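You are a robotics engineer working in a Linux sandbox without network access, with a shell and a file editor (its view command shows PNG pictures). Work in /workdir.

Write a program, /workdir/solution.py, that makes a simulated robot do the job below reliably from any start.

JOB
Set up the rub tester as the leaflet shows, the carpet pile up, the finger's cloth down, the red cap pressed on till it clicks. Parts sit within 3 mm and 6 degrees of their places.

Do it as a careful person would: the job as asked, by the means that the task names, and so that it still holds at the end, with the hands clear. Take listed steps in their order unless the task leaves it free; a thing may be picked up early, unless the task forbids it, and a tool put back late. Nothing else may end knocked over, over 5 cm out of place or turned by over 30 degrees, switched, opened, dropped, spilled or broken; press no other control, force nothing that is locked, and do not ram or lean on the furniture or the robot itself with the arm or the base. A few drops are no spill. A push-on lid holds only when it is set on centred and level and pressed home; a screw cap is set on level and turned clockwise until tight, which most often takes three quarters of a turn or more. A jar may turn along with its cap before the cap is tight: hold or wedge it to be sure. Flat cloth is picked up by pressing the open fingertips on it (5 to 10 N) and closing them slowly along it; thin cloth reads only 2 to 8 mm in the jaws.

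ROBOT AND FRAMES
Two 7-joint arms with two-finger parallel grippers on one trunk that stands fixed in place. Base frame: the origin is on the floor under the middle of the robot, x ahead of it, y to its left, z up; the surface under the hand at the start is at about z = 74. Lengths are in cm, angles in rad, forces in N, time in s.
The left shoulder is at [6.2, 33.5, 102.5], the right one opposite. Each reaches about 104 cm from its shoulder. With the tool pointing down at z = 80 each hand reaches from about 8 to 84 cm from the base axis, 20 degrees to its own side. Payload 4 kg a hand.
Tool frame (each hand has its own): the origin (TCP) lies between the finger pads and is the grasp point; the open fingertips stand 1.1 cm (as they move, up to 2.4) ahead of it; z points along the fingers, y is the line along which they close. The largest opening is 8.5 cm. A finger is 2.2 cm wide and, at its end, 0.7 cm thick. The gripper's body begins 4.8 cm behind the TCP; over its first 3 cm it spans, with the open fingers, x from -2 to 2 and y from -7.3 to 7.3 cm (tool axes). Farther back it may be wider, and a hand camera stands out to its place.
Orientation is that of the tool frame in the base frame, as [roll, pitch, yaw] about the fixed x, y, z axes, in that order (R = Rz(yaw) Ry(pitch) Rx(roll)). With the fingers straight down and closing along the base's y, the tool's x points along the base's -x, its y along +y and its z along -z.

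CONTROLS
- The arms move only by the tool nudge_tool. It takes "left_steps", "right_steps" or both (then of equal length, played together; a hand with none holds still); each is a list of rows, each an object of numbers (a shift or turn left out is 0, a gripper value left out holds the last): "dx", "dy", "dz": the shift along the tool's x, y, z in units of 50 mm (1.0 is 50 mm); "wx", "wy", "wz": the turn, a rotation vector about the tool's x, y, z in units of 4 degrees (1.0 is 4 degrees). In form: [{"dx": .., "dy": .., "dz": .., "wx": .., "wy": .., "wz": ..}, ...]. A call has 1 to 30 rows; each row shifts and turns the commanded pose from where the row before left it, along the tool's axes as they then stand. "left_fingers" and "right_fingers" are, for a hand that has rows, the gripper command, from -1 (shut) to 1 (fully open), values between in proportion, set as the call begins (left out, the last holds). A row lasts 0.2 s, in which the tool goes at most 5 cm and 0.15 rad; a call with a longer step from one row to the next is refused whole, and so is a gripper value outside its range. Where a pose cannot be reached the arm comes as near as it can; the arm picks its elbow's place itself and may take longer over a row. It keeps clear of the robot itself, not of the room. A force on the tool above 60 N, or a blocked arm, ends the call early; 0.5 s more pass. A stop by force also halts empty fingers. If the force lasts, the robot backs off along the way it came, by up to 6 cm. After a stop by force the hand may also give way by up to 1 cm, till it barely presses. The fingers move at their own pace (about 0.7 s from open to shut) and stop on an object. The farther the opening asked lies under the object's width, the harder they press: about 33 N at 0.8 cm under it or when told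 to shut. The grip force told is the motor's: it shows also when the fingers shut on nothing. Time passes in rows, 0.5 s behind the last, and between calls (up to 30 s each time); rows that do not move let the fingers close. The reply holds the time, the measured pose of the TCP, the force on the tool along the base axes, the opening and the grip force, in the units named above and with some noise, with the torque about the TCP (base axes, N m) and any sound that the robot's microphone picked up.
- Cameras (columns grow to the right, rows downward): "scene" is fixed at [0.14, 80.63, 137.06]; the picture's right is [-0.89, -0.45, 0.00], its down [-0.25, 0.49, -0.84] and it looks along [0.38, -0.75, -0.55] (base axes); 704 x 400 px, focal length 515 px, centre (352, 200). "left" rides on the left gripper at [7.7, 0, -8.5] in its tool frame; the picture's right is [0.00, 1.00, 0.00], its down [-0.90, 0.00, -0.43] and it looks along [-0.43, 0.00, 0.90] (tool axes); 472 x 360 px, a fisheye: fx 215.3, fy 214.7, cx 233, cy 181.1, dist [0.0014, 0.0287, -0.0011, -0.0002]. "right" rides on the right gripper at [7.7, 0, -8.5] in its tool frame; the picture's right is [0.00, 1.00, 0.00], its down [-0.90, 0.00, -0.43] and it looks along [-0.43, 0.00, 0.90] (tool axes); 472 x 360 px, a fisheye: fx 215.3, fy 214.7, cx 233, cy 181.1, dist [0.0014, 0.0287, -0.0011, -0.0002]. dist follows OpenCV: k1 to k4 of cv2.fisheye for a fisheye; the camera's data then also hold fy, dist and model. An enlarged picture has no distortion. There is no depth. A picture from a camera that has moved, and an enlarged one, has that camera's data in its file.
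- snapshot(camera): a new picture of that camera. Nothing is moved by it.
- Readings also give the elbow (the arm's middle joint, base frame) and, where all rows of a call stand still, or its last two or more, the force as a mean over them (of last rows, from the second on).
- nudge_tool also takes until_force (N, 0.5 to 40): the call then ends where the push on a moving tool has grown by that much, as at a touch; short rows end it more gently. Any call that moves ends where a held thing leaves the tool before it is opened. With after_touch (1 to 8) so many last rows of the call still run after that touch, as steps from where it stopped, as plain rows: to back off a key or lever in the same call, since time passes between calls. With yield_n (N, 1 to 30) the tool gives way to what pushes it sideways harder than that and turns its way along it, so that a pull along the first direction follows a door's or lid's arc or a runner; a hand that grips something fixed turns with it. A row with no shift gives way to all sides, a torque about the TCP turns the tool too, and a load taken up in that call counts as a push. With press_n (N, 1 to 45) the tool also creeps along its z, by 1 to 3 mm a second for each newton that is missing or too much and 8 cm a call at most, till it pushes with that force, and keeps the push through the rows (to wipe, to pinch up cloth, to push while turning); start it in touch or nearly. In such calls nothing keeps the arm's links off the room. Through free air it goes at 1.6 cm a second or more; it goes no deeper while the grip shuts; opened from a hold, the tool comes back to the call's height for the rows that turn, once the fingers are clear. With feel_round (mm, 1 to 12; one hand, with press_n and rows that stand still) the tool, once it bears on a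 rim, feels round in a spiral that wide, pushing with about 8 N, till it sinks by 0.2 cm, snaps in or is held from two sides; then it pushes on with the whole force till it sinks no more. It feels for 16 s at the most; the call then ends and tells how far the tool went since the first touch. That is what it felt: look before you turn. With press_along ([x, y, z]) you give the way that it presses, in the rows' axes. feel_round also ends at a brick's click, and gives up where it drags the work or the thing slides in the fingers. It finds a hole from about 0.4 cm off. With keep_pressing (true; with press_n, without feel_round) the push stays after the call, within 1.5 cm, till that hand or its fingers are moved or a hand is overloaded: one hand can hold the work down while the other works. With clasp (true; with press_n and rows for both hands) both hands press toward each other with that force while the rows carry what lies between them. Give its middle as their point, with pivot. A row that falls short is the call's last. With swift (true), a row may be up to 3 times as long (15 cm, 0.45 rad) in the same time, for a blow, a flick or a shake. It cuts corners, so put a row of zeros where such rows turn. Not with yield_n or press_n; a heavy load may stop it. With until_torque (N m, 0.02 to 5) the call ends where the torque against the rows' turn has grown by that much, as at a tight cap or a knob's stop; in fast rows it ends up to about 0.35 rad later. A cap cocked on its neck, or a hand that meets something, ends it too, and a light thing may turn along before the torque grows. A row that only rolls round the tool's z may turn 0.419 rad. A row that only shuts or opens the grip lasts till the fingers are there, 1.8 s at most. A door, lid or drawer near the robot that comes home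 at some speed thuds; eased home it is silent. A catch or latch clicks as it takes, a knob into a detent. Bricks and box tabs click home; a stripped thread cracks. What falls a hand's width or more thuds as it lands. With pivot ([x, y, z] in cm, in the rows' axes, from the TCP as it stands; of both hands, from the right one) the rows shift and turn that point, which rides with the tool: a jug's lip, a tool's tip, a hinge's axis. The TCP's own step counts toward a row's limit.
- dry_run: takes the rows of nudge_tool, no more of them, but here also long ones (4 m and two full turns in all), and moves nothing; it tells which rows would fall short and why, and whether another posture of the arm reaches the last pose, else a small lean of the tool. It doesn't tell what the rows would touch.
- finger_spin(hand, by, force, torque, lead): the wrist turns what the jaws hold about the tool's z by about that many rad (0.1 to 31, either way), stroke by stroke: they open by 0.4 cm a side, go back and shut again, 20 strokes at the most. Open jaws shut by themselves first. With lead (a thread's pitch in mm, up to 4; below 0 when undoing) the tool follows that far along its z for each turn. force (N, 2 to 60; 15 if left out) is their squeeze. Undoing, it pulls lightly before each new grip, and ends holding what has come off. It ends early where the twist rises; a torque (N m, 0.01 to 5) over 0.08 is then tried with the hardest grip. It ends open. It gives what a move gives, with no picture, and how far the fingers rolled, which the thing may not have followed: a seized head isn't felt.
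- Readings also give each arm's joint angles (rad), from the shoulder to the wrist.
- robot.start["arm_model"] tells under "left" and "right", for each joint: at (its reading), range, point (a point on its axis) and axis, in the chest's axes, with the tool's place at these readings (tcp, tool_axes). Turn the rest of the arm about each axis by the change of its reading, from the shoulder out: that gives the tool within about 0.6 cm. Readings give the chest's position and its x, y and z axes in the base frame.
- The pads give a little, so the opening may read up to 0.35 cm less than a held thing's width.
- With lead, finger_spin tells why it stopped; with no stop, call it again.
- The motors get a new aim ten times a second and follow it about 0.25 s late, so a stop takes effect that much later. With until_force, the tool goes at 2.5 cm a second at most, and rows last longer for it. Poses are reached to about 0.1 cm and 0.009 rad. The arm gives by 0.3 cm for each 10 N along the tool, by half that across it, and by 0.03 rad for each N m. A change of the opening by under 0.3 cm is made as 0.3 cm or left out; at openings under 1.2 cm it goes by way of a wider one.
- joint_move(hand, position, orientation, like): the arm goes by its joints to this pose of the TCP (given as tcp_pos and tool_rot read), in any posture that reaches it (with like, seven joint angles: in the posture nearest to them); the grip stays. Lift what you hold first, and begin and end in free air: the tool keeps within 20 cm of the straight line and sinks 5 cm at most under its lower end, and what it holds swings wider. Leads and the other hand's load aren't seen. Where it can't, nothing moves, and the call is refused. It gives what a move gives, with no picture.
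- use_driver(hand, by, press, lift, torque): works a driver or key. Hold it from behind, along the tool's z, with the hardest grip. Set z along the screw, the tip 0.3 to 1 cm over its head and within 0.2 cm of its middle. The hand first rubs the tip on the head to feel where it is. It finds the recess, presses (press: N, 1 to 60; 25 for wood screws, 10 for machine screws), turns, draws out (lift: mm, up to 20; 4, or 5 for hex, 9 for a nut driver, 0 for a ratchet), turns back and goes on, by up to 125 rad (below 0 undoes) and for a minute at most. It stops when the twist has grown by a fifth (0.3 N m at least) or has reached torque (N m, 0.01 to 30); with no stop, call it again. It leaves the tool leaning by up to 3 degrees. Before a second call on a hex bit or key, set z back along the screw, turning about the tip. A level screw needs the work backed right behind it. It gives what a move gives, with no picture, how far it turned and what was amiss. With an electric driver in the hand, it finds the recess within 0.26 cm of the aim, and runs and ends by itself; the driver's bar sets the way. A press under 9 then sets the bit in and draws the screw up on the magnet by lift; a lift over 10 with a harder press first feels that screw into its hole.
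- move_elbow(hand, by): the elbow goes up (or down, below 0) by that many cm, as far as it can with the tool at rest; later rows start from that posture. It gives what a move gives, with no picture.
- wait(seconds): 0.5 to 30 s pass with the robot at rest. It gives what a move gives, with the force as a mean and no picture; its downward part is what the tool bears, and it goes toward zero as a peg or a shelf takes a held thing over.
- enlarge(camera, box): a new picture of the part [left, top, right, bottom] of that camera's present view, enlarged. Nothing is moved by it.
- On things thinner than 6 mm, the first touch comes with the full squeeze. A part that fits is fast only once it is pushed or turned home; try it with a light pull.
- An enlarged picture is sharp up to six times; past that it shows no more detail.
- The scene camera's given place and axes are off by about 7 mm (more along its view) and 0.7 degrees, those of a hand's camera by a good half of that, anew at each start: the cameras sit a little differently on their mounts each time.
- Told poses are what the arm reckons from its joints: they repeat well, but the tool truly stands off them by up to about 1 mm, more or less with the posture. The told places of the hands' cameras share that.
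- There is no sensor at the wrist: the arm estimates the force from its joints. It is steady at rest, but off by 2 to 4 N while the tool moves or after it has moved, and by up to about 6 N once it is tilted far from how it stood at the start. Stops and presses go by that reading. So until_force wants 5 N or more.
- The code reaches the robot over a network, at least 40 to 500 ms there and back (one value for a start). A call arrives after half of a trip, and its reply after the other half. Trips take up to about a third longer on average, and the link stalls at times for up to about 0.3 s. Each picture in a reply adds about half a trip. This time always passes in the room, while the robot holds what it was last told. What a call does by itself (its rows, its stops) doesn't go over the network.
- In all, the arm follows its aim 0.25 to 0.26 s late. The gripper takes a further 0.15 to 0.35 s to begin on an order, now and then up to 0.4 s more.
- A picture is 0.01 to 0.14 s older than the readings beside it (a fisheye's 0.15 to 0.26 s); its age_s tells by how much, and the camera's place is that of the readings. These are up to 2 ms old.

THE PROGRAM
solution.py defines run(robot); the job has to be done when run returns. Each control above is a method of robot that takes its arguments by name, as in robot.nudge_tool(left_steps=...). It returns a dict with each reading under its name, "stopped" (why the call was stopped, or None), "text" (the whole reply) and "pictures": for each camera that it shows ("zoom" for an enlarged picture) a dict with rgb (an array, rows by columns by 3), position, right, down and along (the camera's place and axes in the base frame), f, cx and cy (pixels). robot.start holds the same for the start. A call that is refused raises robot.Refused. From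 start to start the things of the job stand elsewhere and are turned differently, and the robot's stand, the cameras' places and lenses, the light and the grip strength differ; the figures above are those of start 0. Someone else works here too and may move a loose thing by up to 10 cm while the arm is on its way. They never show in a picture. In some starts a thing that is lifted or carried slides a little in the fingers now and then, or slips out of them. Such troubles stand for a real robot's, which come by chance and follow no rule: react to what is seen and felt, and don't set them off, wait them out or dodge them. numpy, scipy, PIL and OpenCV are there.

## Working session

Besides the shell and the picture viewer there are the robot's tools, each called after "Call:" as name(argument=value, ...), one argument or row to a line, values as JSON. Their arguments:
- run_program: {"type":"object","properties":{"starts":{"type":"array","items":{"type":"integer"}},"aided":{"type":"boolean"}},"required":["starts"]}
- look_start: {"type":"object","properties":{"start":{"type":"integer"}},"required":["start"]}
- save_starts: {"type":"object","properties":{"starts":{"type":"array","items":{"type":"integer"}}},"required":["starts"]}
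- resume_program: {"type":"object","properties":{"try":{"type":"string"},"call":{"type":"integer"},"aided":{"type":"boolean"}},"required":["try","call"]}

Start 0 reads:
clock: 0.0
left_tcp_pos: [45.07, 43.64, 112.42]
left_tool_rot: [3.142, 0.0, -3.142]
left_wrist_force: [0.0, 0.0, 0.0]
left_ft_torque: [0.0, 0.0, 0.0]
left_opening: 8.53
left_grip_force: 0.0
left_joint angles: [0.428, 0.281, 0.969, 1.384, -0.23, 1.593, -2.625]
left_elbow: [17.39, 28.7, 142.81]
right_tcp_pos: [37.6, -0.26, 109.84]
right_tool_rot: [-3.141, 0.0, 3.142]
right_wrist_force: [0.0, 0.0, 0.0]
right_ft_torque: [0.0, 0.0, 0.0]
right_opening: 8.53
right_grip_force: 0.1
right_joint angles: [0.81, 0.34, 0.016, 1.272, -0.005, 1.529, 2.346]
right_elbow: [16.09, -23.2, 142.1]
chest position: [0.0, -0.01, 102.49]
chest axes: [[1.0, 0.0, 0.0], [0.0, 1.0, 0.0], [0.0, 0.0, 1.0]]
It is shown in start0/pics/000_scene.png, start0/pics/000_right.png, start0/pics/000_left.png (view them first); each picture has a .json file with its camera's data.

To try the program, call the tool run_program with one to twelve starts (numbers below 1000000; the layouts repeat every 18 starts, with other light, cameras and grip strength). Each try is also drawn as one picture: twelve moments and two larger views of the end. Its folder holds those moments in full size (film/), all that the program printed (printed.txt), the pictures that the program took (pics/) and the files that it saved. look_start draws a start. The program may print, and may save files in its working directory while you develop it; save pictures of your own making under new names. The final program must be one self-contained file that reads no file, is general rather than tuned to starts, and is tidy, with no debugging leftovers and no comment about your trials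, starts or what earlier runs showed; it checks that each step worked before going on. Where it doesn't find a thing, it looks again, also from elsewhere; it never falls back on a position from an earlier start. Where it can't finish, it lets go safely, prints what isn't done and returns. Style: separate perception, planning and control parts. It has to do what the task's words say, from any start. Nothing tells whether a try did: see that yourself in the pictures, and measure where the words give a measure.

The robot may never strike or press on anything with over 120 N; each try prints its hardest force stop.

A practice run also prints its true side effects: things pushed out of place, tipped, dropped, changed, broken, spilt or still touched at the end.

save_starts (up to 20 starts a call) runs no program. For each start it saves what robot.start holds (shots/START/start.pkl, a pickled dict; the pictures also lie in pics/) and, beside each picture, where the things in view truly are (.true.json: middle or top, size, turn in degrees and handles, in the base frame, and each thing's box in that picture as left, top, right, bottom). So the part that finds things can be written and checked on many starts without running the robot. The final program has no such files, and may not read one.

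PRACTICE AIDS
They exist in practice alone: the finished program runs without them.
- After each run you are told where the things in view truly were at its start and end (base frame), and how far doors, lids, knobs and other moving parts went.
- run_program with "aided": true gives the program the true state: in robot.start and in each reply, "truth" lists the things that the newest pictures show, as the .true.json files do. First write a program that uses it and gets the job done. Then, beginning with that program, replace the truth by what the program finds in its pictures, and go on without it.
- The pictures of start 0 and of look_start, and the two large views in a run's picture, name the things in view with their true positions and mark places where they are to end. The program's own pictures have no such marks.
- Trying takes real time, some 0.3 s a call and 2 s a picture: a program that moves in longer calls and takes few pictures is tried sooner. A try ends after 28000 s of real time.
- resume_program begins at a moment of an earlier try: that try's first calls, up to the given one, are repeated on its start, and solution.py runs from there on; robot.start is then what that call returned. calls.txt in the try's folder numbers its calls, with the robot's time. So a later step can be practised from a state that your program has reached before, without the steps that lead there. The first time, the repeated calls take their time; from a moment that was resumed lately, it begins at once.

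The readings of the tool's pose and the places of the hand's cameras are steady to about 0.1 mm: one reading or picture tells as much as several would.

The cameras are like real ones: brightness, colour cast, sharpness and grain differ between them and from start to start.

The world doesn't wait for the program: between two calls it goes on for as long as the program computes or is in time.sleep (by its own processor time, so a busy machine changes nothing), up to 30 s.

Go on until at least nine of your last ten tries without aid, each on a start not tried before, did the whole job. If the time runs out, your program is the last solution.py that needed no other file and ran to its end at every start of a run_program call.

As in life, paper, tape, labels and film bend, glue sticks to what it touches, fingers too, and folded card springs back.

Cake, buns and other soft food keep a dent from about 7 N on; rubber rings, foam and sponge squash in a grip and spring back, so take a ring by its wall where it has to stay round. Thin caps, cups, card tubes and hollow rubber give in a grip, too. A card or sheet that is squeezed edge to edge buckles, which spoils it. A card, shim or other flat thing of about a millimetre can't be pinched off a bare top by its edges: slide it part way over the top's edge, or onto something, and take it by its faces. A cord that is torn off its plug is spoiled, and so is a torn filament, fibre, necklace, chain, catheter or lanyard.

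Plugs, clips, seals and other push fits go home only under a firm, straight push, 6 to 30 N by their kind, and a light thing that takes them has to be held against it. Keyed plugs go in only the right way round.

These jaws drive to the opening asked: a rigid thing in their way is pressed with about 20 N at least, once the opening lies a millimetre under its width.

```bash
cd /workdir; ls -laR . | head -50; cat start0/pics/*.json; nproc; free -g; python3 -c "import cv2, scipy, numpy; print(cv2.__version__, scipy.__version__, numpy.__version__)"
```

```text
.:
total 16
drwxr-xr-x  4 agent agent 4096 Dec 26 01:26 .
drwxr-xr-x 22 root  root  4096 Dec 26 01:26 ..
drwxr-xr-x  2 agent agent 4096 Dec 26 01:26 pics
drwxr-xr-x  3 agent agent 4096 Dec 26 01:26 start0

./pics:
total 8
drwxr-xr-x 2 agent agent 4096 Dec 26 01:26 .
drwxr-xr-x 4 agent agent 4096 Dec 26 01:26 ..

./start0:
total 12
drwxr-xr-x 3 agent agent 4096 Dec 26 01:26 .
drwxr-xr-x 4 agent agent 4096 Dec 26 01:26 ..
drwxr-xr-x 2 agent agent 4096 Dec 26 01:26 pics

./start0/pics:
total 896
drwxr-xr-x 2 agent agent   4096 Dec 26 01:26 .
drwxr-xr-x 3 agent agent   4096 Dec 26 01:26 ..
-rw-r--r-- 1 agent agent    269 Jan  1  1970 000_left.json
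-rw-r--r-- 1 agent agent 269304 Jan  1  1970 000_left.png
-rw-r--r-- 1 agent agent    270 Jan  1  1970 000_right.json
-rw-r--r-- 1 agent agent 233480 Jan  1  1970 000_right.png
-rw-r--r-- 1 agent agent    196 Jan  1  1970 000_scene.json
-rw-r--r-- 1 agent agent 385239 Jan  1  1970 000_scene.png
{"position": [37.43, 43.69, 120.82], "right": [-0.0002, 1.0, 0.001], "down": [0.9029, -0.0003, 0.4301], "along": [0.4301, 0.001, -0.9029], "f": 215.3, "cx": 233.0, "cy": 181.1, "fy": 214.7, "dist": [0.0014, 0.0287, -0.0011, -0.0002], "model": "fisheye", "age_s": 0.209}{"position": [29.88, -0.18, 118.24], "right": [-0.0001, 1.0, 0.001], "down": [0.9032, -0.0003, 0.4292], "along": [0.4292, 0.0009, -0.9032], "f": 215.3, "cx": 233.0, "cy": 181.1, "fy": 214.7, "dist": [0.0014, 0.0287, -0.0011, -0.0002], "model": "fisheye", "age_s": 0.224}{"position": [0.14, 80.63, 137.06], "right": [-0.8925, -0.4511, 0.0], "down": [-0.2472, 0.4891, -0.8364], "along": [0.3773, -0.7465, -0.5481], "f": 514.8, "cx": 352.0, "cy": 200.0, "age_s": 0.028}2
               total        used        free      shared  buff/cache   available
Mem:               3           0           3           0           0           3
Swap:              0           0           0
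4.12.0 1.16.1 2.3.5
```

View /workdir/start0/pics/000_scene.png

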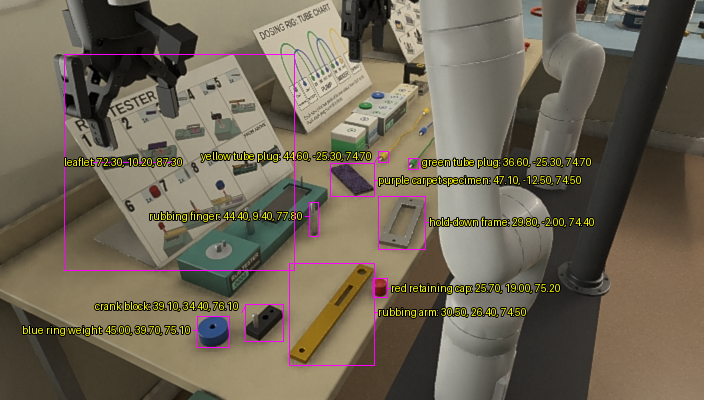

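View /workdir/start0/pics/000_right.png

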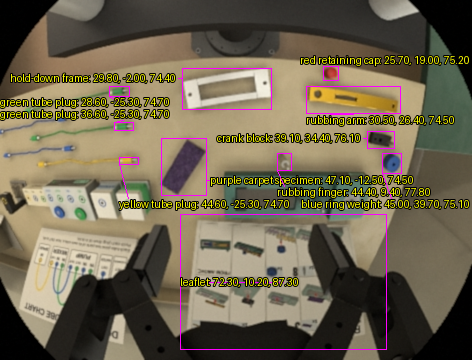

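View /workdir/start0/pics/000_left.png

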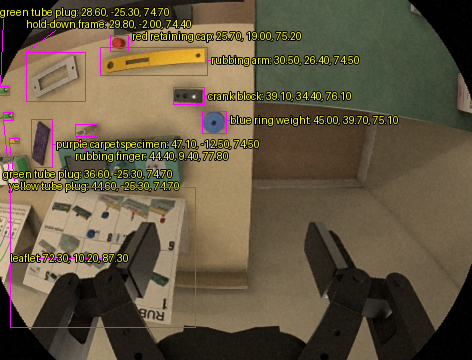

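Call:
save_starts(
  starts=[0,1,2,3,4,5,6,7,8,9,10,11,12,13,14,15,16,17],
)

```text
shots/0: start.pkl, pics/000_scene.true.json, pics/000_right.true.json, pics/000_left.true.json
shots/1: start.pkl, pics/000_scene.true.json, pics/000_right.true.json, pics/000_left.true.json
shots/2: start.pkl, pics/000_scene.true.json, pics/000_right.true.json, pics/000_left.true.json
shots/3: start.pkl, pics/000_scene.true.json, pics/000_right.true.json, pics/000_left.true.json
shots/4: start.pkl, pics/000_scene.true.json, pics/000_right.true.json, pics/000_left.true.json
shots/5: start.pkl, pics/000_scene.true.json, pics/000_right.true.json, pics/000_left.true.json
shots/6: start.pkl, pics/000_scene.true.json, pics/000_right.true.json, pics/000_left.true.json
shots/7: start.pkl, pics/000_scene.true.json, pics/000_right.true.json, pics/000_left.true.json
shots/8: start.pkl, pics/000_scene.true.json, pics/000_right.true.json, pics/000_left.true.json
shots/9: start.pkl, pics/000_scene.true.json, pics/000_right.true.json, pics/000_left.true.json
shots/10: start.pkl, pics/000_scene.true.json, pics/000_right.true.json, pics/000_left.true.json
shots/11: start.pkl, pics/000_scene.true.json, pics/000_right.true.json, pics/000_left.true.json
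shots/12: start.pkl, pics/000_scene.true.json, pics/000_right.true.json, pics/000_left.true.json
shots/13: start.pkl, pics/000_scene.true.json, pics/000_right.true.json, pics/000_left.true.json
shots/14: start.pkl, pics/000_scene.true.json, pics/000_right.true.json, pics/000_left.true.json
shots/15: start.pkl, pics/000_scene.true.json, pics/000_right.true.json, pics/000_left.true.json
shots/16: start.pkl, pics/000_scene.true.json, pics/000_right.true.json, pics/000_left.true.json
shots/17: start.pkl, pics/000_scene.true.json, pics/000_right.true.json, pics/000_left.true.json
```

```bash
cd /workdir; ls shots/0 shots/0/pics; cat shots/0/pics/000_scene.true.json; echo; python3 -c "
import pickle
s=pickle.load(open('shots/0/start.pkl','rb'))
for k,v in s.items():
    if k=='pictures':
        for c,p in v.items(): print(c,{a:(b if a!='rgb' else b.shape) for a,b in p.items()})
    else: print(k,v)
"
```

```text
shots/0:
pics
start.pkl

shots/0/pics:
000_left.json
000_left.png
000_left.true.json
000_right.json
000_right.png
000_right.true.json
000_scene.json
000_scene.png
000_scene.true.json
{"time_s": 0.0, "things": [{"name": "purple carpet specimen", "centre": [47.1, -12.5, 74.5], "size": [13.0, 5.0, 1.0], "yaw": 145.0, "tilt": 0, "foot_top_z": [74.0, 75.0], "box": [330, 163, 374, 196]}, {"name": "hold-down frame", "centre": [29.8, -2.0, 74.4], "size": [16.8, 5.8, 0.9], "yaw": -82.0, "tilt": 0, "foot_top_z": [74.0, 74.9], "box": [378, 196, 425, 249]}, {"name": "crank block", "centre": [39.1, 34.4, 76.1], "size": [6.0, 2.8, 4.2], "yaw": -95.0, "tilt": 0, "foot_top_z": [74.0, 78.2], "box": [245, 304, 283, 341]}, {"name": "rubbing arm", "centre": [30.5, 26.4, 74.5], "size": [23.4, 3.0, 1.0], "yaw": -91.0, "tilt": 0, "foot_top_z": [74.0, 75.0], "box": [289, 263, 374, 365]}, {"name":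 "rubbing finger", "centre": [44.4, 9.4, 77.8], "size": [1.6, 1.6, 7.6], "yaw": -80.0, "tilt": 0, "foot_top_z": [74.0, 81.6], "box": [309, 202, 318, 236]}, {"name": "blue ring weight", "centre": [45.0, 39.7, 75.1], "size": [4.6, 4.4, 2.2], "yaw": -85.0, "tilt": 0, "foot_top_z": [74.0, 76.2], "box": [197, 316, 229, 347]}, {"name": "red retaining cap", "centre": [25.7, 19.0, 75.2], "size": [2.4, 2.4, 2.5], "yaw": 162.0, "tilt": 0, "foot_top_z": [74.0, 76.5], "box": [373, 278, 387, 297]}, {"name": "green tube plug", "centre": [36.6, -25.3, 74.7], "size": [1.5, 1.5, 4.8], "yaw": 179.0, "tilt": 90, "foot_top_z": [73.9, 75.6], "box": [408, 158, 418, 169]}, {"name": "yellow tube plug", "centre": [44.6, -25.3, 74.7], "size": [1.5, 1.5, 4.8], "yaw": 179.0, "tilt": 90, "foot_top_z": [73.9, 75.6], "box": [378, 151, 388, 162]}, {"name": "green tube plug", "centre": [28.6, -25.3, 74.7], "size": [1.5, 1.5, 4.8], "yaw": 179.0, "tilt": 90, "foot_top_z": [73.9, 75.6]}, {"name": "leaflet", "centre": [72.3, 10.2, 87.3], "size": [42.0, 19.3, 26.5], "yaw": -94.0, "tilt": 0, "foot_top_z": [74.0, 100.5], "box": [64, 54, 294, 270]}]}
stopped None
text clock: 0.0
left_tcp_pos: [45.07, 43.64, 112.42]
left_tool_rot: [3.142, 0.0, -3.142]
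left_wrist_force: [0.0, 0.0, 0.0]
left_ft_torque: [0.0, 0.0, 0.0]
left_opening: 8.53
left_grip_force: 0.0
left_joint angles: [0.428, 0.281, 0.969, 1.384, -0.23, 1.593, -2.625]
left_elbow: [17.39, 28.7, 142.81]
right_tcp_pos: [37.6, -0.26, 109.84]
right_tool_rot: [-3.141, 0.0, 3.142]
right_wrist_force: [0.0, 0.0, 0.0]
right_ft_torque: [0.0, 0.0, 0.0]
right_opening: 8.53
right_grip_force: 0.1
right_joint angles: [0.81, 0.34, 0.016, 1.272, -0.005, 1.529, 2.346]
right_elbow: [16.09, -23.2, 142.1]
chest position: [0.0, -0.01, 102.49]
chest axes: [[1.0, 0.0, 0.0], [0.0, 1.0, 0.0], [0.0, 0.0, 1.0]]
clock 0.0
left_tcp_pos [45.07, 43.64, 112.42]
left_tool_rot [3.142, 0.0, -3.142]
left_wrist_force [0.0, 0.0, 0.0]
left_ft_torque [0.0, 0.0, 0.0]
left_opening 8.53
left_grip_force 0.0
left_joint angles [0.428, 0.281, 0.969, 1.384, -0.23, 1.593, -2.625]
left_elbow [17.39, 28.7, 142.81]
right_tcp_pos [37.6, -0.26, 109.84]
right_tool_rot [-3.141, 0.0, 3.142]
right_wrist_force [0.0, 0.0, 0.0]
right_ft_torque [0.0, 0.0, 0.0]
right_opening 8.53
right_grip_force 0.1
right_joint angles [0.81, 0.34, 0.016, 1.272, -0.005, 1.529, 2.346]
right_elbow [16.09, -23.2, 142.1]
chest position [0.0, -0.01, 102.49]
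chest axes [[1.0, 0.0, 0.0], [0.0, 1.0, 0.0], [0.0, 0.0, 1.0]]
scene {'position': array([  0.14,  80.63, 137.06]), 'right': array([-0.8925, -0.4511,  0.    ]), 'down': array([-0.2472,  0.4891, -0.8364]), 'along': array([ 0.3773, -0.7465, -0.5481]), 'f': 514.8, 'cx': 352.0, 'cy': 200.0, 'age_s': 0.028, 'rgb': (400, 704, 3)}
right {'position': array([ 29.88,  -0.18, 118.24]), 'right': array([-1.e-04,  1.e+00,  1.e-03]), 'down': array([ 9.032e-01, -3.000e-04,  4.292e-01]), 'along': array([ 4.292e-01,  9.000e-04, -9.032e-01]), 'f': 215.3, 'cx': 233.0, 'cy': 181.1, 'fy': 214.7, 'dist': array([ 0.0014,  0.0287, -0.0011, -0.0002]), 'model': 'fisheye', 'age_s': 0.224, 'rgb': (360, 472, 3)}
left {'position': array([ 37.43,  43.69, 120.82]), 'right': array([-2.e-04,  1.e+00,  1.e-03]), 'down': array([ 9.029e-01, -3.000e-04,  4.301e-01]), 'along': array([ 0.4301,  0.001 , -0.9029]), 'f': 215.3, 'cx': 233.0, 'cy': 181.1, 'fy': 214.7, 'dist': array([ 0.0014,  0.0287, -0.0011, -0.0002]), 'model': 'fisheye', 'age_s': 0.209, 'rgb': (360, 472, 3)}
arm_model {'left': {'at': [0.42708, 0.28082, 0.96796, 1.3844, -0.23056, 1.59436, -2.6248], 'range': [[-3.05433, 3.05433], [-2.19911, 2.19911], [-3.05433, 3.05433], [0.03491, 2.53073], [-3.05433, 3.05433], [-2.04204, 2.04204], [-3.05433, 3.05433]], 'point': [[6.0, 33.0, -12.84], [6.22, 33.49, 0.0], [11.79, 31.65, 20.21], [17.41, 28.7, 40.28], [35.84, 38.45, 40.63], [45.06, 43.67, 40.88], [45.07, 43.65, 24.13]], 'axis': [[0.0, 0.0, -1.0], [0.4143, 0.9102, 0.0], [0.2523, -0.1148, 0.9608], [-0.4855, 0.8439, 0.2283], [0.8693, 0.4938, 0.0236], [-0.4939, 0.8695, -0.0001], [0.0001, 0.0, -1.0]], 'slides': [False, False, False, False, False, False, False], 'tcp': [45.07, 43.65, 9.93], 'tool_axes': [[-1.0, 0.0002, -0.0001], [0.0002, 1.0, 0.0], [0.0001, 0.0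, -1.0]]}, 'right': {'at': [0.80931, 0.34121, 0.01484, 1.27252, -0.00541, 1.52838, 2.34625], 'range': [[-3.05433, 3.05433], [-2.19911, 2.19911], [-3.05433, 3.05433], [0.03491, 2.53073], [-3.05433, 3.05433], [-2.04204, 2.04204], [-3.05433, 3.05433]], 'point': [[6.0, -33.0, -12.84], [6.39, -33.37, 0.0], [11.71, -28.72, 19.83], [16.11, -23.17, 39.65], [30.24, -7.86, 38.75], [37.64, -0.3, 38.3], [37.61, -0.28, 21.55]], 'axis': [[0.0, 0.0, 1.0], [-0.7238, 0.6901, 0.0], [-0.2309, -0.2422, -0.9424], [-0.714, 0.7001, -0.005], [-0.6996, -0.7132, 0.0429], [-0.7139, 0.7003, 0.0005], [0.0007, 0.0, 1.0]], 'slides': [False, False, False, False, False, False, False], 'tcp': [37.6, -0.28, 7.35], 'tool_axes': [[-1.0, 0.0004, 0.0007], [0.0004, 1.0, 0.0], [-0.0007, 0.0, -1.0]]}}
```

```bash
cd /workdir; python3 -c "
import pickle, numpy as np
from PIL import Image
for cam,(cols) in (('scene',3),('right',4),('left',4)):
    ims=[pickle.load(open(f'shots/{i}/start.pkl','rb'))['pictures'][cam]['rgb'] for i in range(18)]
    h,w=ims[0].shape[:2]
    for part in range(2):
        sub=ims[part*9:part*9+9]
        M=np.zeros((3*h,3*w,3),np.uint8)
        for i,im in enumerate(sub): M[i//3*h:i//3*h+h,i%3*w:i%3*w+w]=im
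        Image.fromarray(M).save(f'pics/m_{cam}_{part}.png')
"
```

```text
(no output)
```

View /workdir/pics/m_scene_0.png

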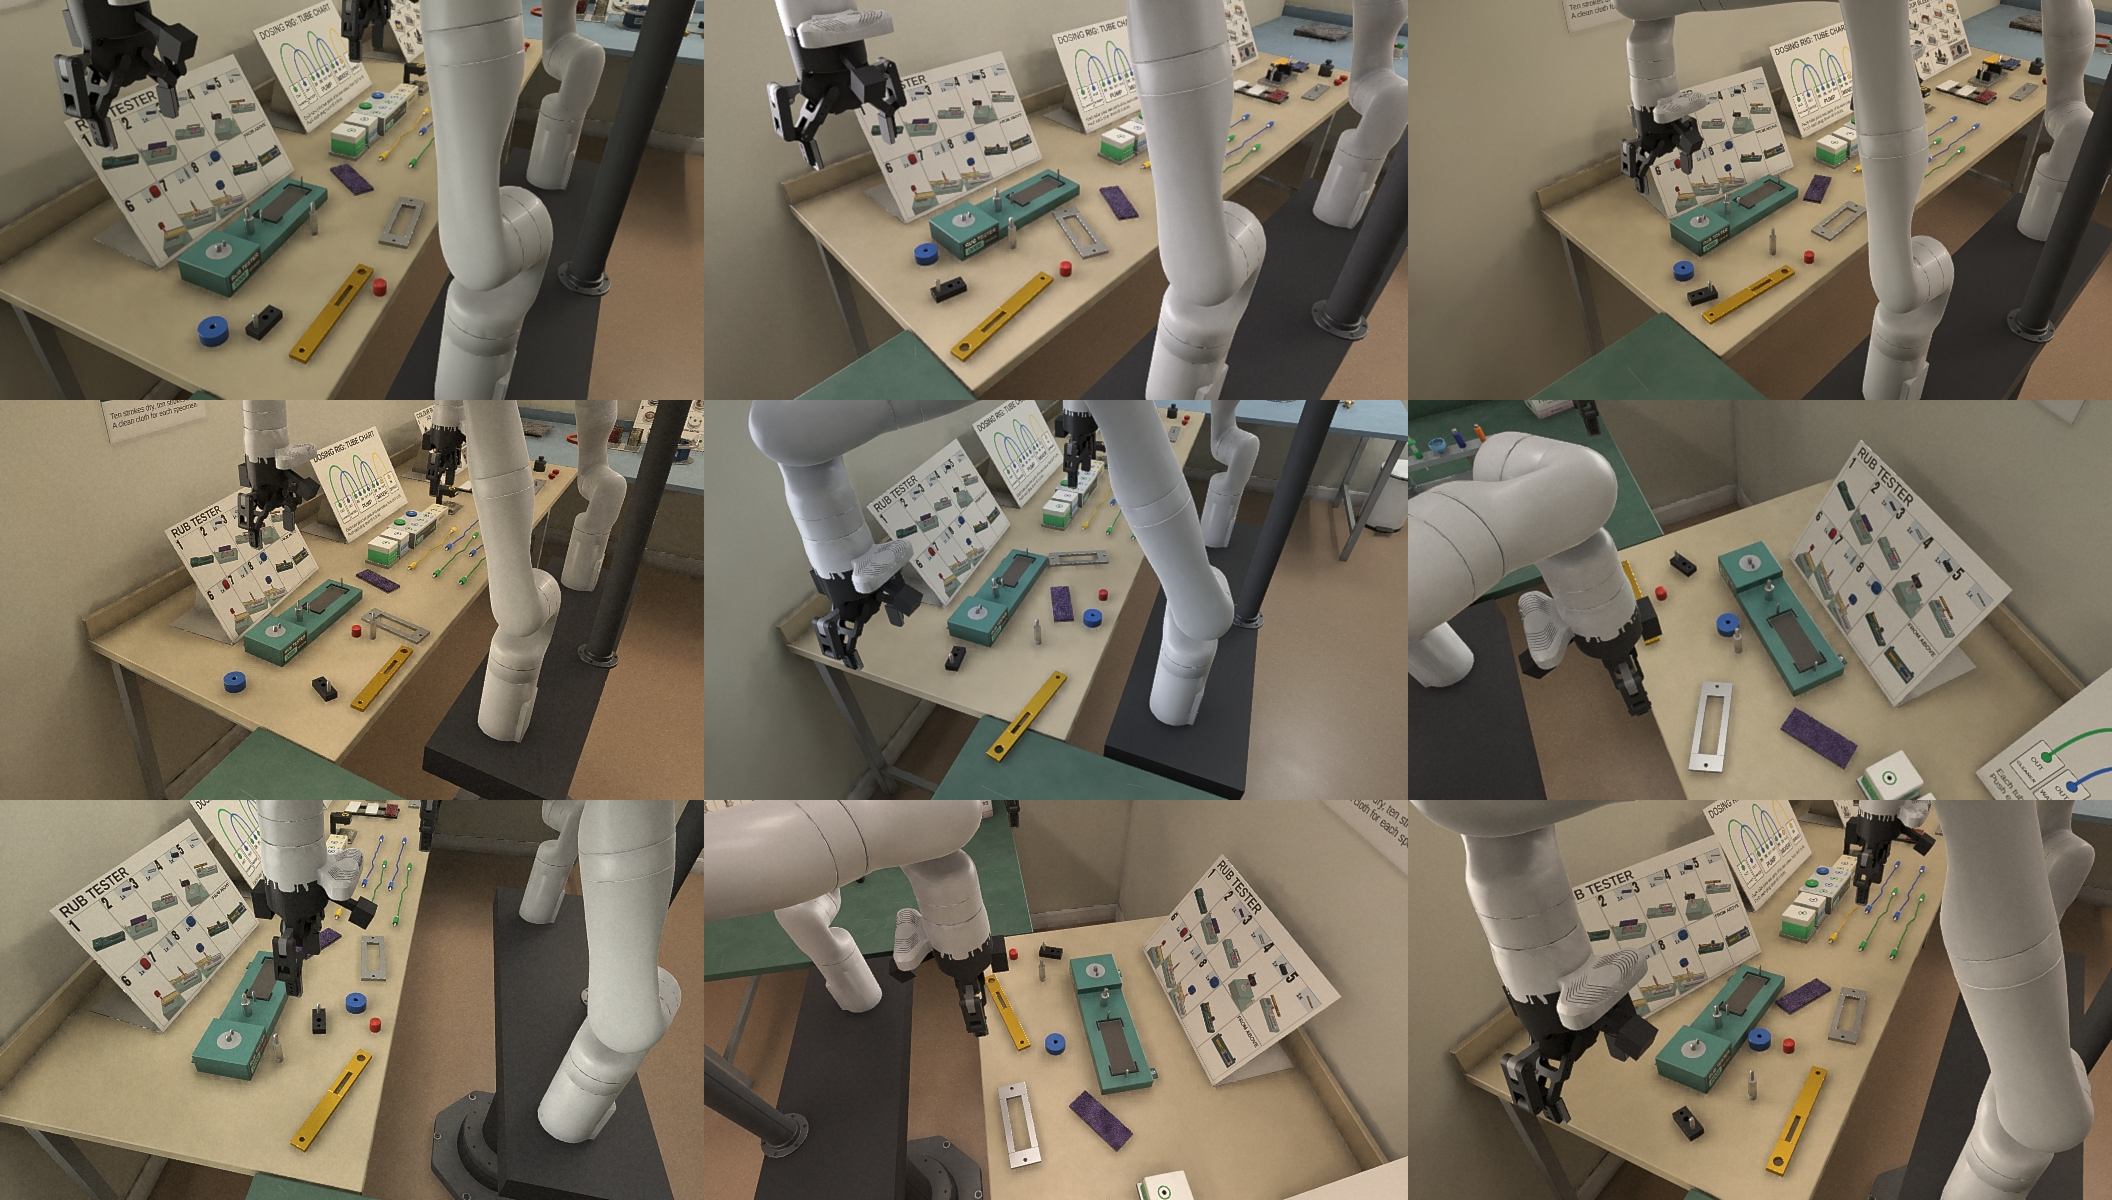

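View /workdir/pics/m_scene_1.png

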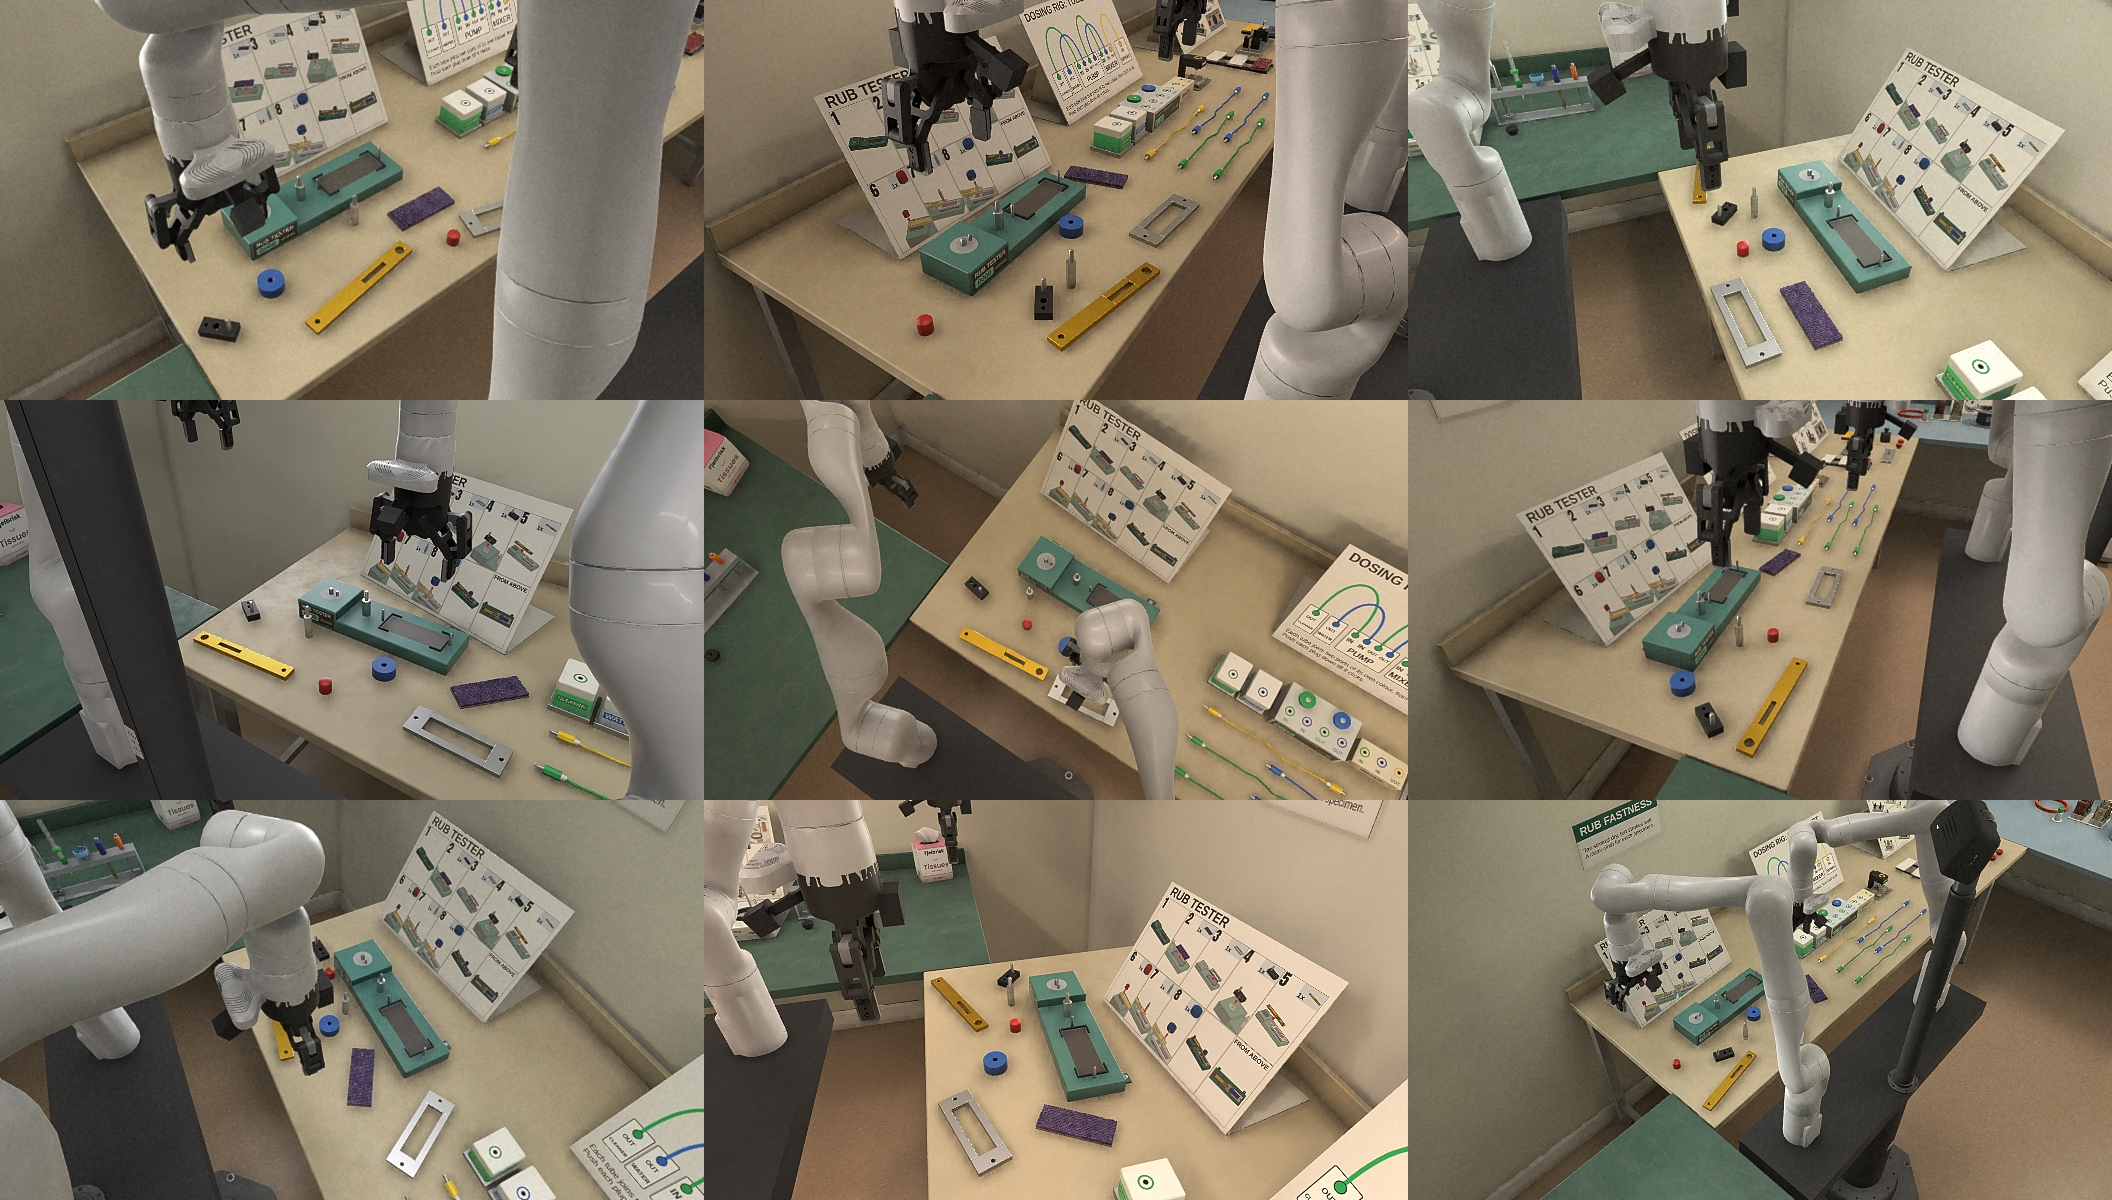

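```bash
cd /workdir; python3 -c "
import json,pickle
for i in range(18):
    T={}
    for c in ('scene','left','right'):
        for t in json.load(open(f'shots/{i}/pics/000_{c}.true.json'))['things']:
            T[t['name']]=t
    s=pickle.load(open(f'shots/{i}/start.pkl','rb'))
    print(i, s['left_tcp_pos'], s['right_tcp_pos'], s['chest position'], s['pictures']['scene']['position'])
    print('   ','; '.join(f\"{n.split()[-1] if 'carpet' not in n else n.split()[0]} {t['centre']} {t['yaw']:.0f}\"+(f' tilt {t[\"tilt\"]}' if t['tilt'] else '') for n,t in T.items() if 'plug' not in n))
"
```

```text
0 [45.07, 43.64, 112.42] [37.6, -0.26, 109.84] [0.0, -0.01, 102.49] [  0.14  80.63 137.06]
    purple [47.1, -12.5, 74.5] 145; frame [29.8, -2.0, 74.4] -82; block [39.1, 34.4, 76.1] -95; arm [30.5, 26.4, 74.5] -91; finger [44.4, 9.4, 77.8] -80; weight [45.0, 39.7, 75.1] -85; cap [25.7, 19.0, 75.2] 162; leaflet [72.3, 10.2, 87.3] -94
1 [43.53, 55.84, 110.06] [37.61, -0.64, 108.04] [0.01, 0.01, 102.5] [-10.23  76.32 136.37]
    purple [44.2, -1.6, 74.5] 149; frame [43.1, 13.4, 74.4] -24; block [47.8, 43.7, 76.1] -102; arm [36.4, 39.8, 74.5] 97; finger [49.5, 26.8, 77.8] -114; weight [58.9, 41.3, 75.1] 72; cap [36.3, 24.8, 75.2] -177
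2 [47.01, 46.58, 107.31] [37.6, -2.04, 105.21] [-0.02, -0.01, 102.49] [-20.48  93.27 158.27]
    purple [56.7, -9.4, 74.5] -65; frame [43.4, -1.9, 74.4] 93; block [47.6, 40.3, 76.1] 69; arm [41.0, 32.4, 74.5] -96; finger [46.9, 19.2, 77.8] -72; weight [56.2, 38.3, 75.1] -59; cap [39.2, 15.3, 75.2] -124
3 [48.9, 46.65, 109.45] [37.51, -2.74, 105.59] [-0.03, -0.02, 102.47] [ -9.64 114.78 150.89]
    purple [54.1, -3.0, 74.5] -16; frame [39.5, 14.2, 74.4] -7; block [40.7, 43.5, 76.1] -26; arm [32.3, 32.9, 74.5] -89; finger [41.7, 21.3, 77.8] -89; weight [57.7, 52.1, 75.1] 71; cap [45.7, 22.3, 75.2] -153
4 [48.19, 60.24, 103.69] [37.55, 2.39, 105.45] [0.01, 0.01, 102.49] [  7.72  92.88 149.31]
    purple [38.2, 11.8, 74.5] 116; frame [40.8, -8.5, 74.4] -154; block [53.4, 38.2, 76.1] -78; arm [32.1, 45.1, 74.5] 79; finger [38.4, 26.5, 77.8] -103; weight [28.9, 14.9, 75.1] -89; cap [29.1, 5.6, 75.2] 109; leaflet [75.8, 3.3, 87.3] -87
5 [46.16, 42.4, 111.99] [37.43, -3.66, 103.65] [0.02, -0.0, 102.5] [ 39.06 -38.57 160.26]
    purple [63.2, -11.8, 74.5] -60; frame [47.3, -1.3, 74.4] -121; block [56.3, 36.5, 76.1] -68; arm [43.8, 31.9, 74.5] -91; finger [58.2, 11.0, 77.8] -77; weight [58.6, 16.9, 75.1] -100; cap [49.1, 30.8, 75.2] 139
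6 [50.48, 37.37, 104.59] [37.46, -3.44, 106.78] [-0.01, 0.0, 102.49] [ 35.39  83.01 145.31]
    purple [61.8, -6.9, 74.5] -120; frame [46.9, -4.3, 74.4] 101; block [54.3, 19.8, 76.1] 105; arm [46.8, 37.1, 74.5] -108; finger [59.3, 31.0, 77.8] -120; weight [47.7, 13.1, 75.1] -180; cap [42.4, 18.7, 75.2] -15
7 [48.22, 48.19, 109.63] [37.64, 0.83, 105.99] [-0.01, -0.0, 102.5] [ 43.41 -37.93 155.96]
    purple [56.5, -8.1, 74.5] -56; frame [40.2, -5.8, 74.4] 93; block [54.4, 39.0, 76.1] -22; arm [40.5, 22.4, 74.5] 105; finger [50.8, 30.6, 77.8] -55; weight [50.6, 10.5, 75.1] 149; cap [44.5, 39.9, 75.2] 178
8 [49.45, 56.65, 106.81] [37.35, -4.5, 102.23] [-0.0, 0.0, 102.49] [ 18.41  80.22 146.89]
    purple [47.7, -1.4, 74.5] -114; frame [36.6, 0.1, 74.4] -80; block [52.4, 39.2, 76.1] -26; arm [35.8, 29.1, 74.5] 93; finger [45.2, 28.8, 77.8] -125; weight [50.2, 16.0, 75.1] -134; cap [44.1, 15.0, 75.2] -172
9 [47.7, 40.74, 102.56] [44.74, -10.6, 106.31] [0.01, 0.01, 102.49] [  5.96  53.83 151.09]
    purple [54.6, -0.3, 74.5] -93; frame [44.0, -12.1, 74.4] -105; block [54.1, 43.1, 76.1] 42; arm [47.5, 19.8, 74.5] -81; finger [59.5, 12.2, 77.8] -76; weight [56.4, 32.1, 75.1] -60; cap [45.2, 0.5, 75.2] -3
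10 [44.37, 40.35, 107.03] [37.43, -3.37, 107.64] [0.0, -0.0, 102.48] [  5.53  77.59 134.56]
    purple [55.1, -10.6, 74.5] 14; frame [36.2, -4.2, 74.4] -95; block [42.4, 27.2, 76.1] 124; arm [34.3, 21.6, 74.5] -101; finger [41.3, 21.1, 77.8] -64; weight [49.4, 8.5, 75.1] 12; cap [54.1, 41.0, 75.2] -85
11 [50.81, 37.48, 103.18] [37.47, -3.36, 107.61] [-0.01, -0.03, 102.47] [ 27.87 -46.   134.39]
    purple [53.5, -3.9, 74.5] 91; frame [42.9, -1.0, 74.4] -88; block [48.4, 25.9, 76.1] 41; arm [48.3, 43.2, 74.5] 72; finger [54.3, 23.6, 77.8] -86; weight [54.7, 14.3, 75.1] 48; cap [48.2, 14.0, 75.2] -120
12 [42.9, 45.73, 111.93] [37.59, -0.41, 102.39] [0.01, -0.01, 102.47] [-20.2  -27.77 138.29]
    purple [48.3, -11.4, 74.5] -44; frame [34.9, -10.9, 74.4] 88; block [43.5, 41.9, 76.1] 57; arm [31.6, 33.2, 74.5] 93; finger [43.9, 26.0, 77.8] -74; weight [42.5, 7.2, 75.1] 53; cap [32.8, 13.7, 75.2] 125; leaflet [74.3, 7.9, 87.3] -105
13 [44.73, 60.51, 105.49] [37.15, 5.84, 99.41] [0.01, -0.01, 102.49] [ 14.97   0.77 204.2 ]
    purple [46.4, 0.9, 74.5] -117; frame [35.5, 5.9, 74.4] -82; block [44.3, 43.6, 76.1] 80; arm [34.2, 28.4, 74.5] -84; finger [49.6, 30.9, 77.8] -100; weight [44.0, 16.2, 75.1] -18; cap [43.2, 27.6, 75.2] -117
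14 [43.92, 44.78, 108.93] [37.63, 0.21, 102.84] [0.0, 0.01, 102.5] [ 23.37  87.63 135.07]
    purple [56.3, -7.8, 74.5] -104; frame [42.1, -0.9, 74.4] -88; block [49.8, 46.4, 76.1] -39; arm [40.8, 38.3, 74.5] 85; finger [53.0, 26.3, 77.8] -128; weight [57.9, 41.1, 75.1] -167; cap [47.3, 22.1, 75.2] -113
15 [41.67, 41.9, 112.2] [37.56, -2.41, 103.09] [-0.02, -0.01, 102.49] [ 29.99 -35.79 158.54]
    purple [50.2, 1.5, 74.5] -121; frame [55.3, -14.2, 74.4] 29; block [56.7, 37.7, 76.1] -89; arm [39.9, 23.6, 74.5] 80; finger [54.5, 17.8, 77.8] -71; weight [49.3, 15.4, 75.1] -102; cap [55.7, 29.3, 75.2] 133
16 [49.68, 55.57, 103.05] [37.56, -3.07, 106.34] [0.01, 0.01, 102.48] [ 48.43 -50.81 136.01]
    purple [63.1, -3.3, 74.5] -30; frame [46.1, 0.0, 74.4] -71; block [59.2, 43.7, 76.1] -132; arm [46.1, 36.8, 74.5] -67; finger [58.1, 33.6, 77.8] -108; weight [51.8, 14.1, 75.1] -143; cap [57.5, 24.5, 75.2] -88
17 [44.72, 50.21, 112.19] [37.62, -0.8, 103.69] [0.01, -0.01, 102.48] [-39.61  98.01 205.98]
    purple [38.0, -11.5, 74.5] 159; frame [31.5, 4.3, 74.4] 124; block [39.4, 29.0, 76.1] -114; arm [31.5, 34.0, 74.5] -80; finger [39.3, 19.5, 77.8] -69; weight [44.0, 10.9, 75.1] -85; cap [47.0, 41.3, 75.2] -55
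```

```bash
cd /workdir; mkdir -p dev; cat > dev/base.py <<'EOF'
import numpy as np, pickle
from scipy.spatial.transform import Rotation as Rot

def down(yaw=0.0, pitch=0.0):
    return Rot.from_euler('z', yaw).as_matrix() @ Rot.from_euler('y', pitch).as_matrix() @ np.diag([-1.0, 1.0, -1.0])

class Arm:
    def __init__(s, robot, hand):
        s.r = robot; s.h = hand; s.last = robot.start
    def pose(s):
        return np.array(s.last[s.h+'_tcp_pos']), Rot.from_euler('xyz', s.last[s.h+'_tool_rot']).as_matrix()
    def rows(s, p1, R1, step=4.0, turn=0.12):
        p, R = s.pose()
        rv = Rot.from_matrix(R.T @ R1).as_rotvec()
        n = int(max(1, np.ceil(np.linalg.norm(p1-p)/step), np.ceil(np.linalg.norm(rv)/turn)))
        out = []
        Rc = R
        for i in range(n):
            d = Rc.T @ (np.array(p1)-p)/n/5
            w = np.degrees(rv/n)/4
            out.append(dict(dx=d[0], dy=d[1], dz=d[2], wx=w[0], wy=w[1], wz=w[2]))
            Rc = Rc @ Rot.from_rotvec(rv/n).as_matrix()
        return [{k: float(v) for k, v in r.items()} for r in out]
    def go(s, p1, R1, fingers=None, step=4.0, **kw):
        rows = s.rows(np.array(p1, float), R1, step)
        for i in range(0, len(rows), 30):
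            a = {s.h+'_steps': rows[i:i+30]}
            if fingers is not None: a[s.h+'_fingers'] = fingers
            s.last = s.r.nudge_tool(**a, **kw)
        print(s.h, np.round(p1, 2), '->', s.last[s.h+'_tcp_pos'], s.last[s.h+'_tool_rot'], s.last['stopped'], s.last['clock'], list(s.last['pictures']))
        return s.last
EOF
cat dev/base.py > solution.py; cat >> solution.py <<'EOF'

def run(robot):
    L = Arm(robot, 'left'); R = Arm(robot, 'right')
    r = R.go([37, -30, 110], down())
    print(r['text'])
    L.last = r
    r = L.go([48, 10, 104], down(0, -0.35))
    robot.snapshot(camera='left')
    for box in ([80,60,236,180],[236,60,392,180],[80,160,236,280],[236,160,392,280]):
        z = robot.enlarge(camera='left', box=box)
    print(z['text'], {k: (v if k != 'rgb' else v.shape) for k, v in z['pictures']['zoom'].items()})
    r = L.go([45, 45, 115], down(0, 0))
    for box in ([60,50,180,170],[170,50,300,170],[90,150,210,270],[190,130,310,250], [170,170,340,300]):
        z = robot.enlarge(camera='scene', box=box)
    print(z['text'], {k: (v if k != 'rgb' else v.shape) for k, v in z['pictures']['zoom'].items()})
EOF
```

```text
(no output)
```

Call:
run_program(
  starts=[0],
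  aided=true,
)

```text
start 0: the program ran to its end; ended at 10 s after 13 calls; force stops 0; side effects: none; picture: runs/002_start0/film.png
truly, at the start (base frame, cm): purple carpet specimen middle [47.1, -12.5, 74.5], turned 145.0 degrees; hold-down frame middle [29.8, -2.0, 74.4], turned -82.0 degrees; crank block middle [39.1, 34.4, 76.1], turned -95.0 degrees; rubbing arm middle [30.5, 26.4, 74.5], turned -91.0 degrees; rubbing finger middle [44.4, 9.4, 77.8], turned -80.0 degrees; blue ring weight middle [45.0, 39.7, 75.1], turned -85.0 degrees; red retaining cap middle [25.7, 19.0, 75.2], turned 162.0 degrees; green tube plug middle [36.6, -25.3, 74.7], turned 179.0 degrees; yellow tube plug middle [44.6, -25.3, 74.7], turned 179.0 degrees; green tube plug middle [28.6, -25.3, 74.7], turned 179.0 degrees; leaflet middle [72.3, 10.2, 87.3], turned -94.0 degrees
truly, at the end (base frame, cm): purple carpet specimen middle [47.1, -12.5, 74.5], turned 145.0 degrees; hold-down frame middle [29.8, -2.0, 74.4], turned -82.0 degrees; crank block middle [39.1, 34.4, 76.1], turned -95.0 degrees; rubbing arm middle [30.5, 26.4, 74.5], turned -91.0 degrees; rubbing finger middle [44.4, 9.4, 77.8], turned -80.0 degrees; blue ring weight middle [45.0, 39.7, 75.1], turned -85.0 degrees; red retaining cap middle [25.7, 19.0, 75.2], turned 162.0 degrees; green tube plug middle [36.6, -25.3, 74.7], turned 179.0 degrees; yellow tube plug middle [44.6, -25.3, 74.7], turned 179.0 degrees; green tube plug middle [28.6, -25.3, 74.7], turned 179.0 degrees; blue tube plug middle [40.6, -43.3, 74.7], turned 179.0 degrees; blue tube plug middle [32.6, -43.3, 74.7], turned 179.0 degrees
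right [ 37 -30 110] -> [36.86, -30.05, 109.99] [3.138, 0.0, 3.141] None 2.3 []
clock: 2.3
left_tcp_pos: [45.07, 43.64, 112.42]
left_tool_rot: [3.142, 0.0, -3.142]
left_wrist_force: [0.2, -0.1, 0.6]
left_ft_torque: [0.03, -0.01, -0.04]
left_opening: 8.53
left_grip_force: 0.0
left_joint angles: [0.428, 0.281, 0.969, 1.384, -0.23, 1.595, -2.625]
left_elbow: [17.39, 28.7, 142.81]
right_tcp_pos: [36.86, -30.05, 109.99]
right_tool_rot: [3.138, 0.0, 3.141]
right_wrist_force: [-1.4, 1.3, -1.6]
right_ft_torque: [-0.22, -0.21, -0.08]
right_opening: 8.53
right_grip_force: 0.0
right_joint angles: [0.326, -0.012, 0.236, 1.698, 0.0, 1.456, 3.051]
right_elbow: [5.8, -33.6, 144.61]
right joints allow a turn about the tool's z of: [6.109, 0.0]
chest position: [0.0, -0.01, 102.49]
chest axes: [[1.0, -0.0001, 0.0], [0.0001, 1.0, 0.0], [0.0, 0.0, 1.0]]
left [ 48  10 104] -> [47.99, 10.01, 103.98] [3.14, 0.351, 3.138] None 5.7 []
2.27 times; it has an f, cx and cy of its own {'position': array([ 37.91,  10.08, 109.25]), 'right': array([0.0024, 1.    , 0.0017]), 'down': array([ 0.7   , -0.0029,  0.7141]), 'along': array([ 7.141e-01, -5.000e-04, -7.000e-01]), 'f': 489.1, 'cx': -7.0, 'cy': 115.8, 'age_s': 0.189, 'rgb': (472, 472, 3)}
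left [ 45  45 115] -> [45.0, 44.91, 114.95] [-3.138, 0.002, -3.14] None 9.4 []
3.08 times; it has an f, cx and cy of its own {'position': array([  0.14,  80.63, 137.06]), 'right': array([-0.8925, -0.4511,  0.    ]), 'down': array([-0.2472,  0.4891, -0.8364]), 'along': array([ 0.3773, -0.7465, -0.5481]), 'f': 1584.0, 'cx': 650.5, 'cy': 92.3, 'age_s': 0.021, 'rgb': (400, 704, 3)}
```

```bash
cd /workdir; ls -R runs/002_start0; cat runs/002_start0/calls.txt | cut -c1-200; python3 -c "
from PIL import Image
import glob
fs=sorted(glob.glob('runs/002_start0/pics/*zoom*.png'))
M=Image.new('RGB',(1500,1000))
for i,f in enumerate(fs[:4]): 
    im=Image.open(f); print(f,im.size); M.paste(im,(i%2*472,i//2*472))
M.crop((0,0,944,944)).rotate(180).save('pics/a.png')
M=Image.new('RGB',(1408,1200))
for i,f in enumerate(fs[4:]): 
    im=Image.open(f); print(f,im.size); M.paste(im,(i%2*704,i//2*400))
M.save('pics/b.png')
"
```

```text
runs/002_start0:
calls.txt
film
film.png
pics
printed.txt
solution.py

runs/002_start0/film:
00_0s.png
01_0s.png
02_0s.png
03_6s.png
04_6s.png
05_6s.png
06_6s.png
07_6s.png
08_6s.png
09_10s.png
10_10s.png
11_10s.png

runs/002_start0/pics:
000_left.json
000_left.png
000_right.json
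000_right.png
000_scene.json
000_scene.png
004_left.json
004_left.png
005_zoom.json
005_zoom.png
006_zoom.json
006_zoom.png
007_zoom.json
007_zoom.png
008_zoom.json
008_zoom.png
010_zoom.json
010_zoom.png
011_zoom.json
011_zoom.png
012_zoom.json
012_zoom.png
013_zoom.json
013_zoom.png
014_zoom.json
014_zoom.png
1 2.3 s nudge_tool
2 5.7 s nudge_tool
3 5.8 s snapshot
4 5.8 s enlarge
5 5.9 s enlarge
6 6.0 s enlarge
7 6.1 s enlarge
8 9.4 s nudge_tool
9 9.4 s enlarge
10 9.5 s enlarge
11 9.6 s enlarge
12 9.7 s enlarge
13 9.8 s enlarge
runs/002_start0/pics/005_zoom.png (472, 472)
runs/002_start0/pics/006_zoom.png (472, 472)
runs/002_start0/pics/007_zoom.png (472, 472)
runs/002_start0/pics/008_zoom.png (472, 472)
runs/002_start0/pics/010_zoom.png (704, 400)
runs/002_start0/pics/011_zoom.png (704, 400)
runs/002_start0/pics/012_zoom.png (704, 400)
runs/002_start0/pics/013_zoom.png (704, 400)
runs/002_start0/pics/014_zoom.png (704, 400)
```

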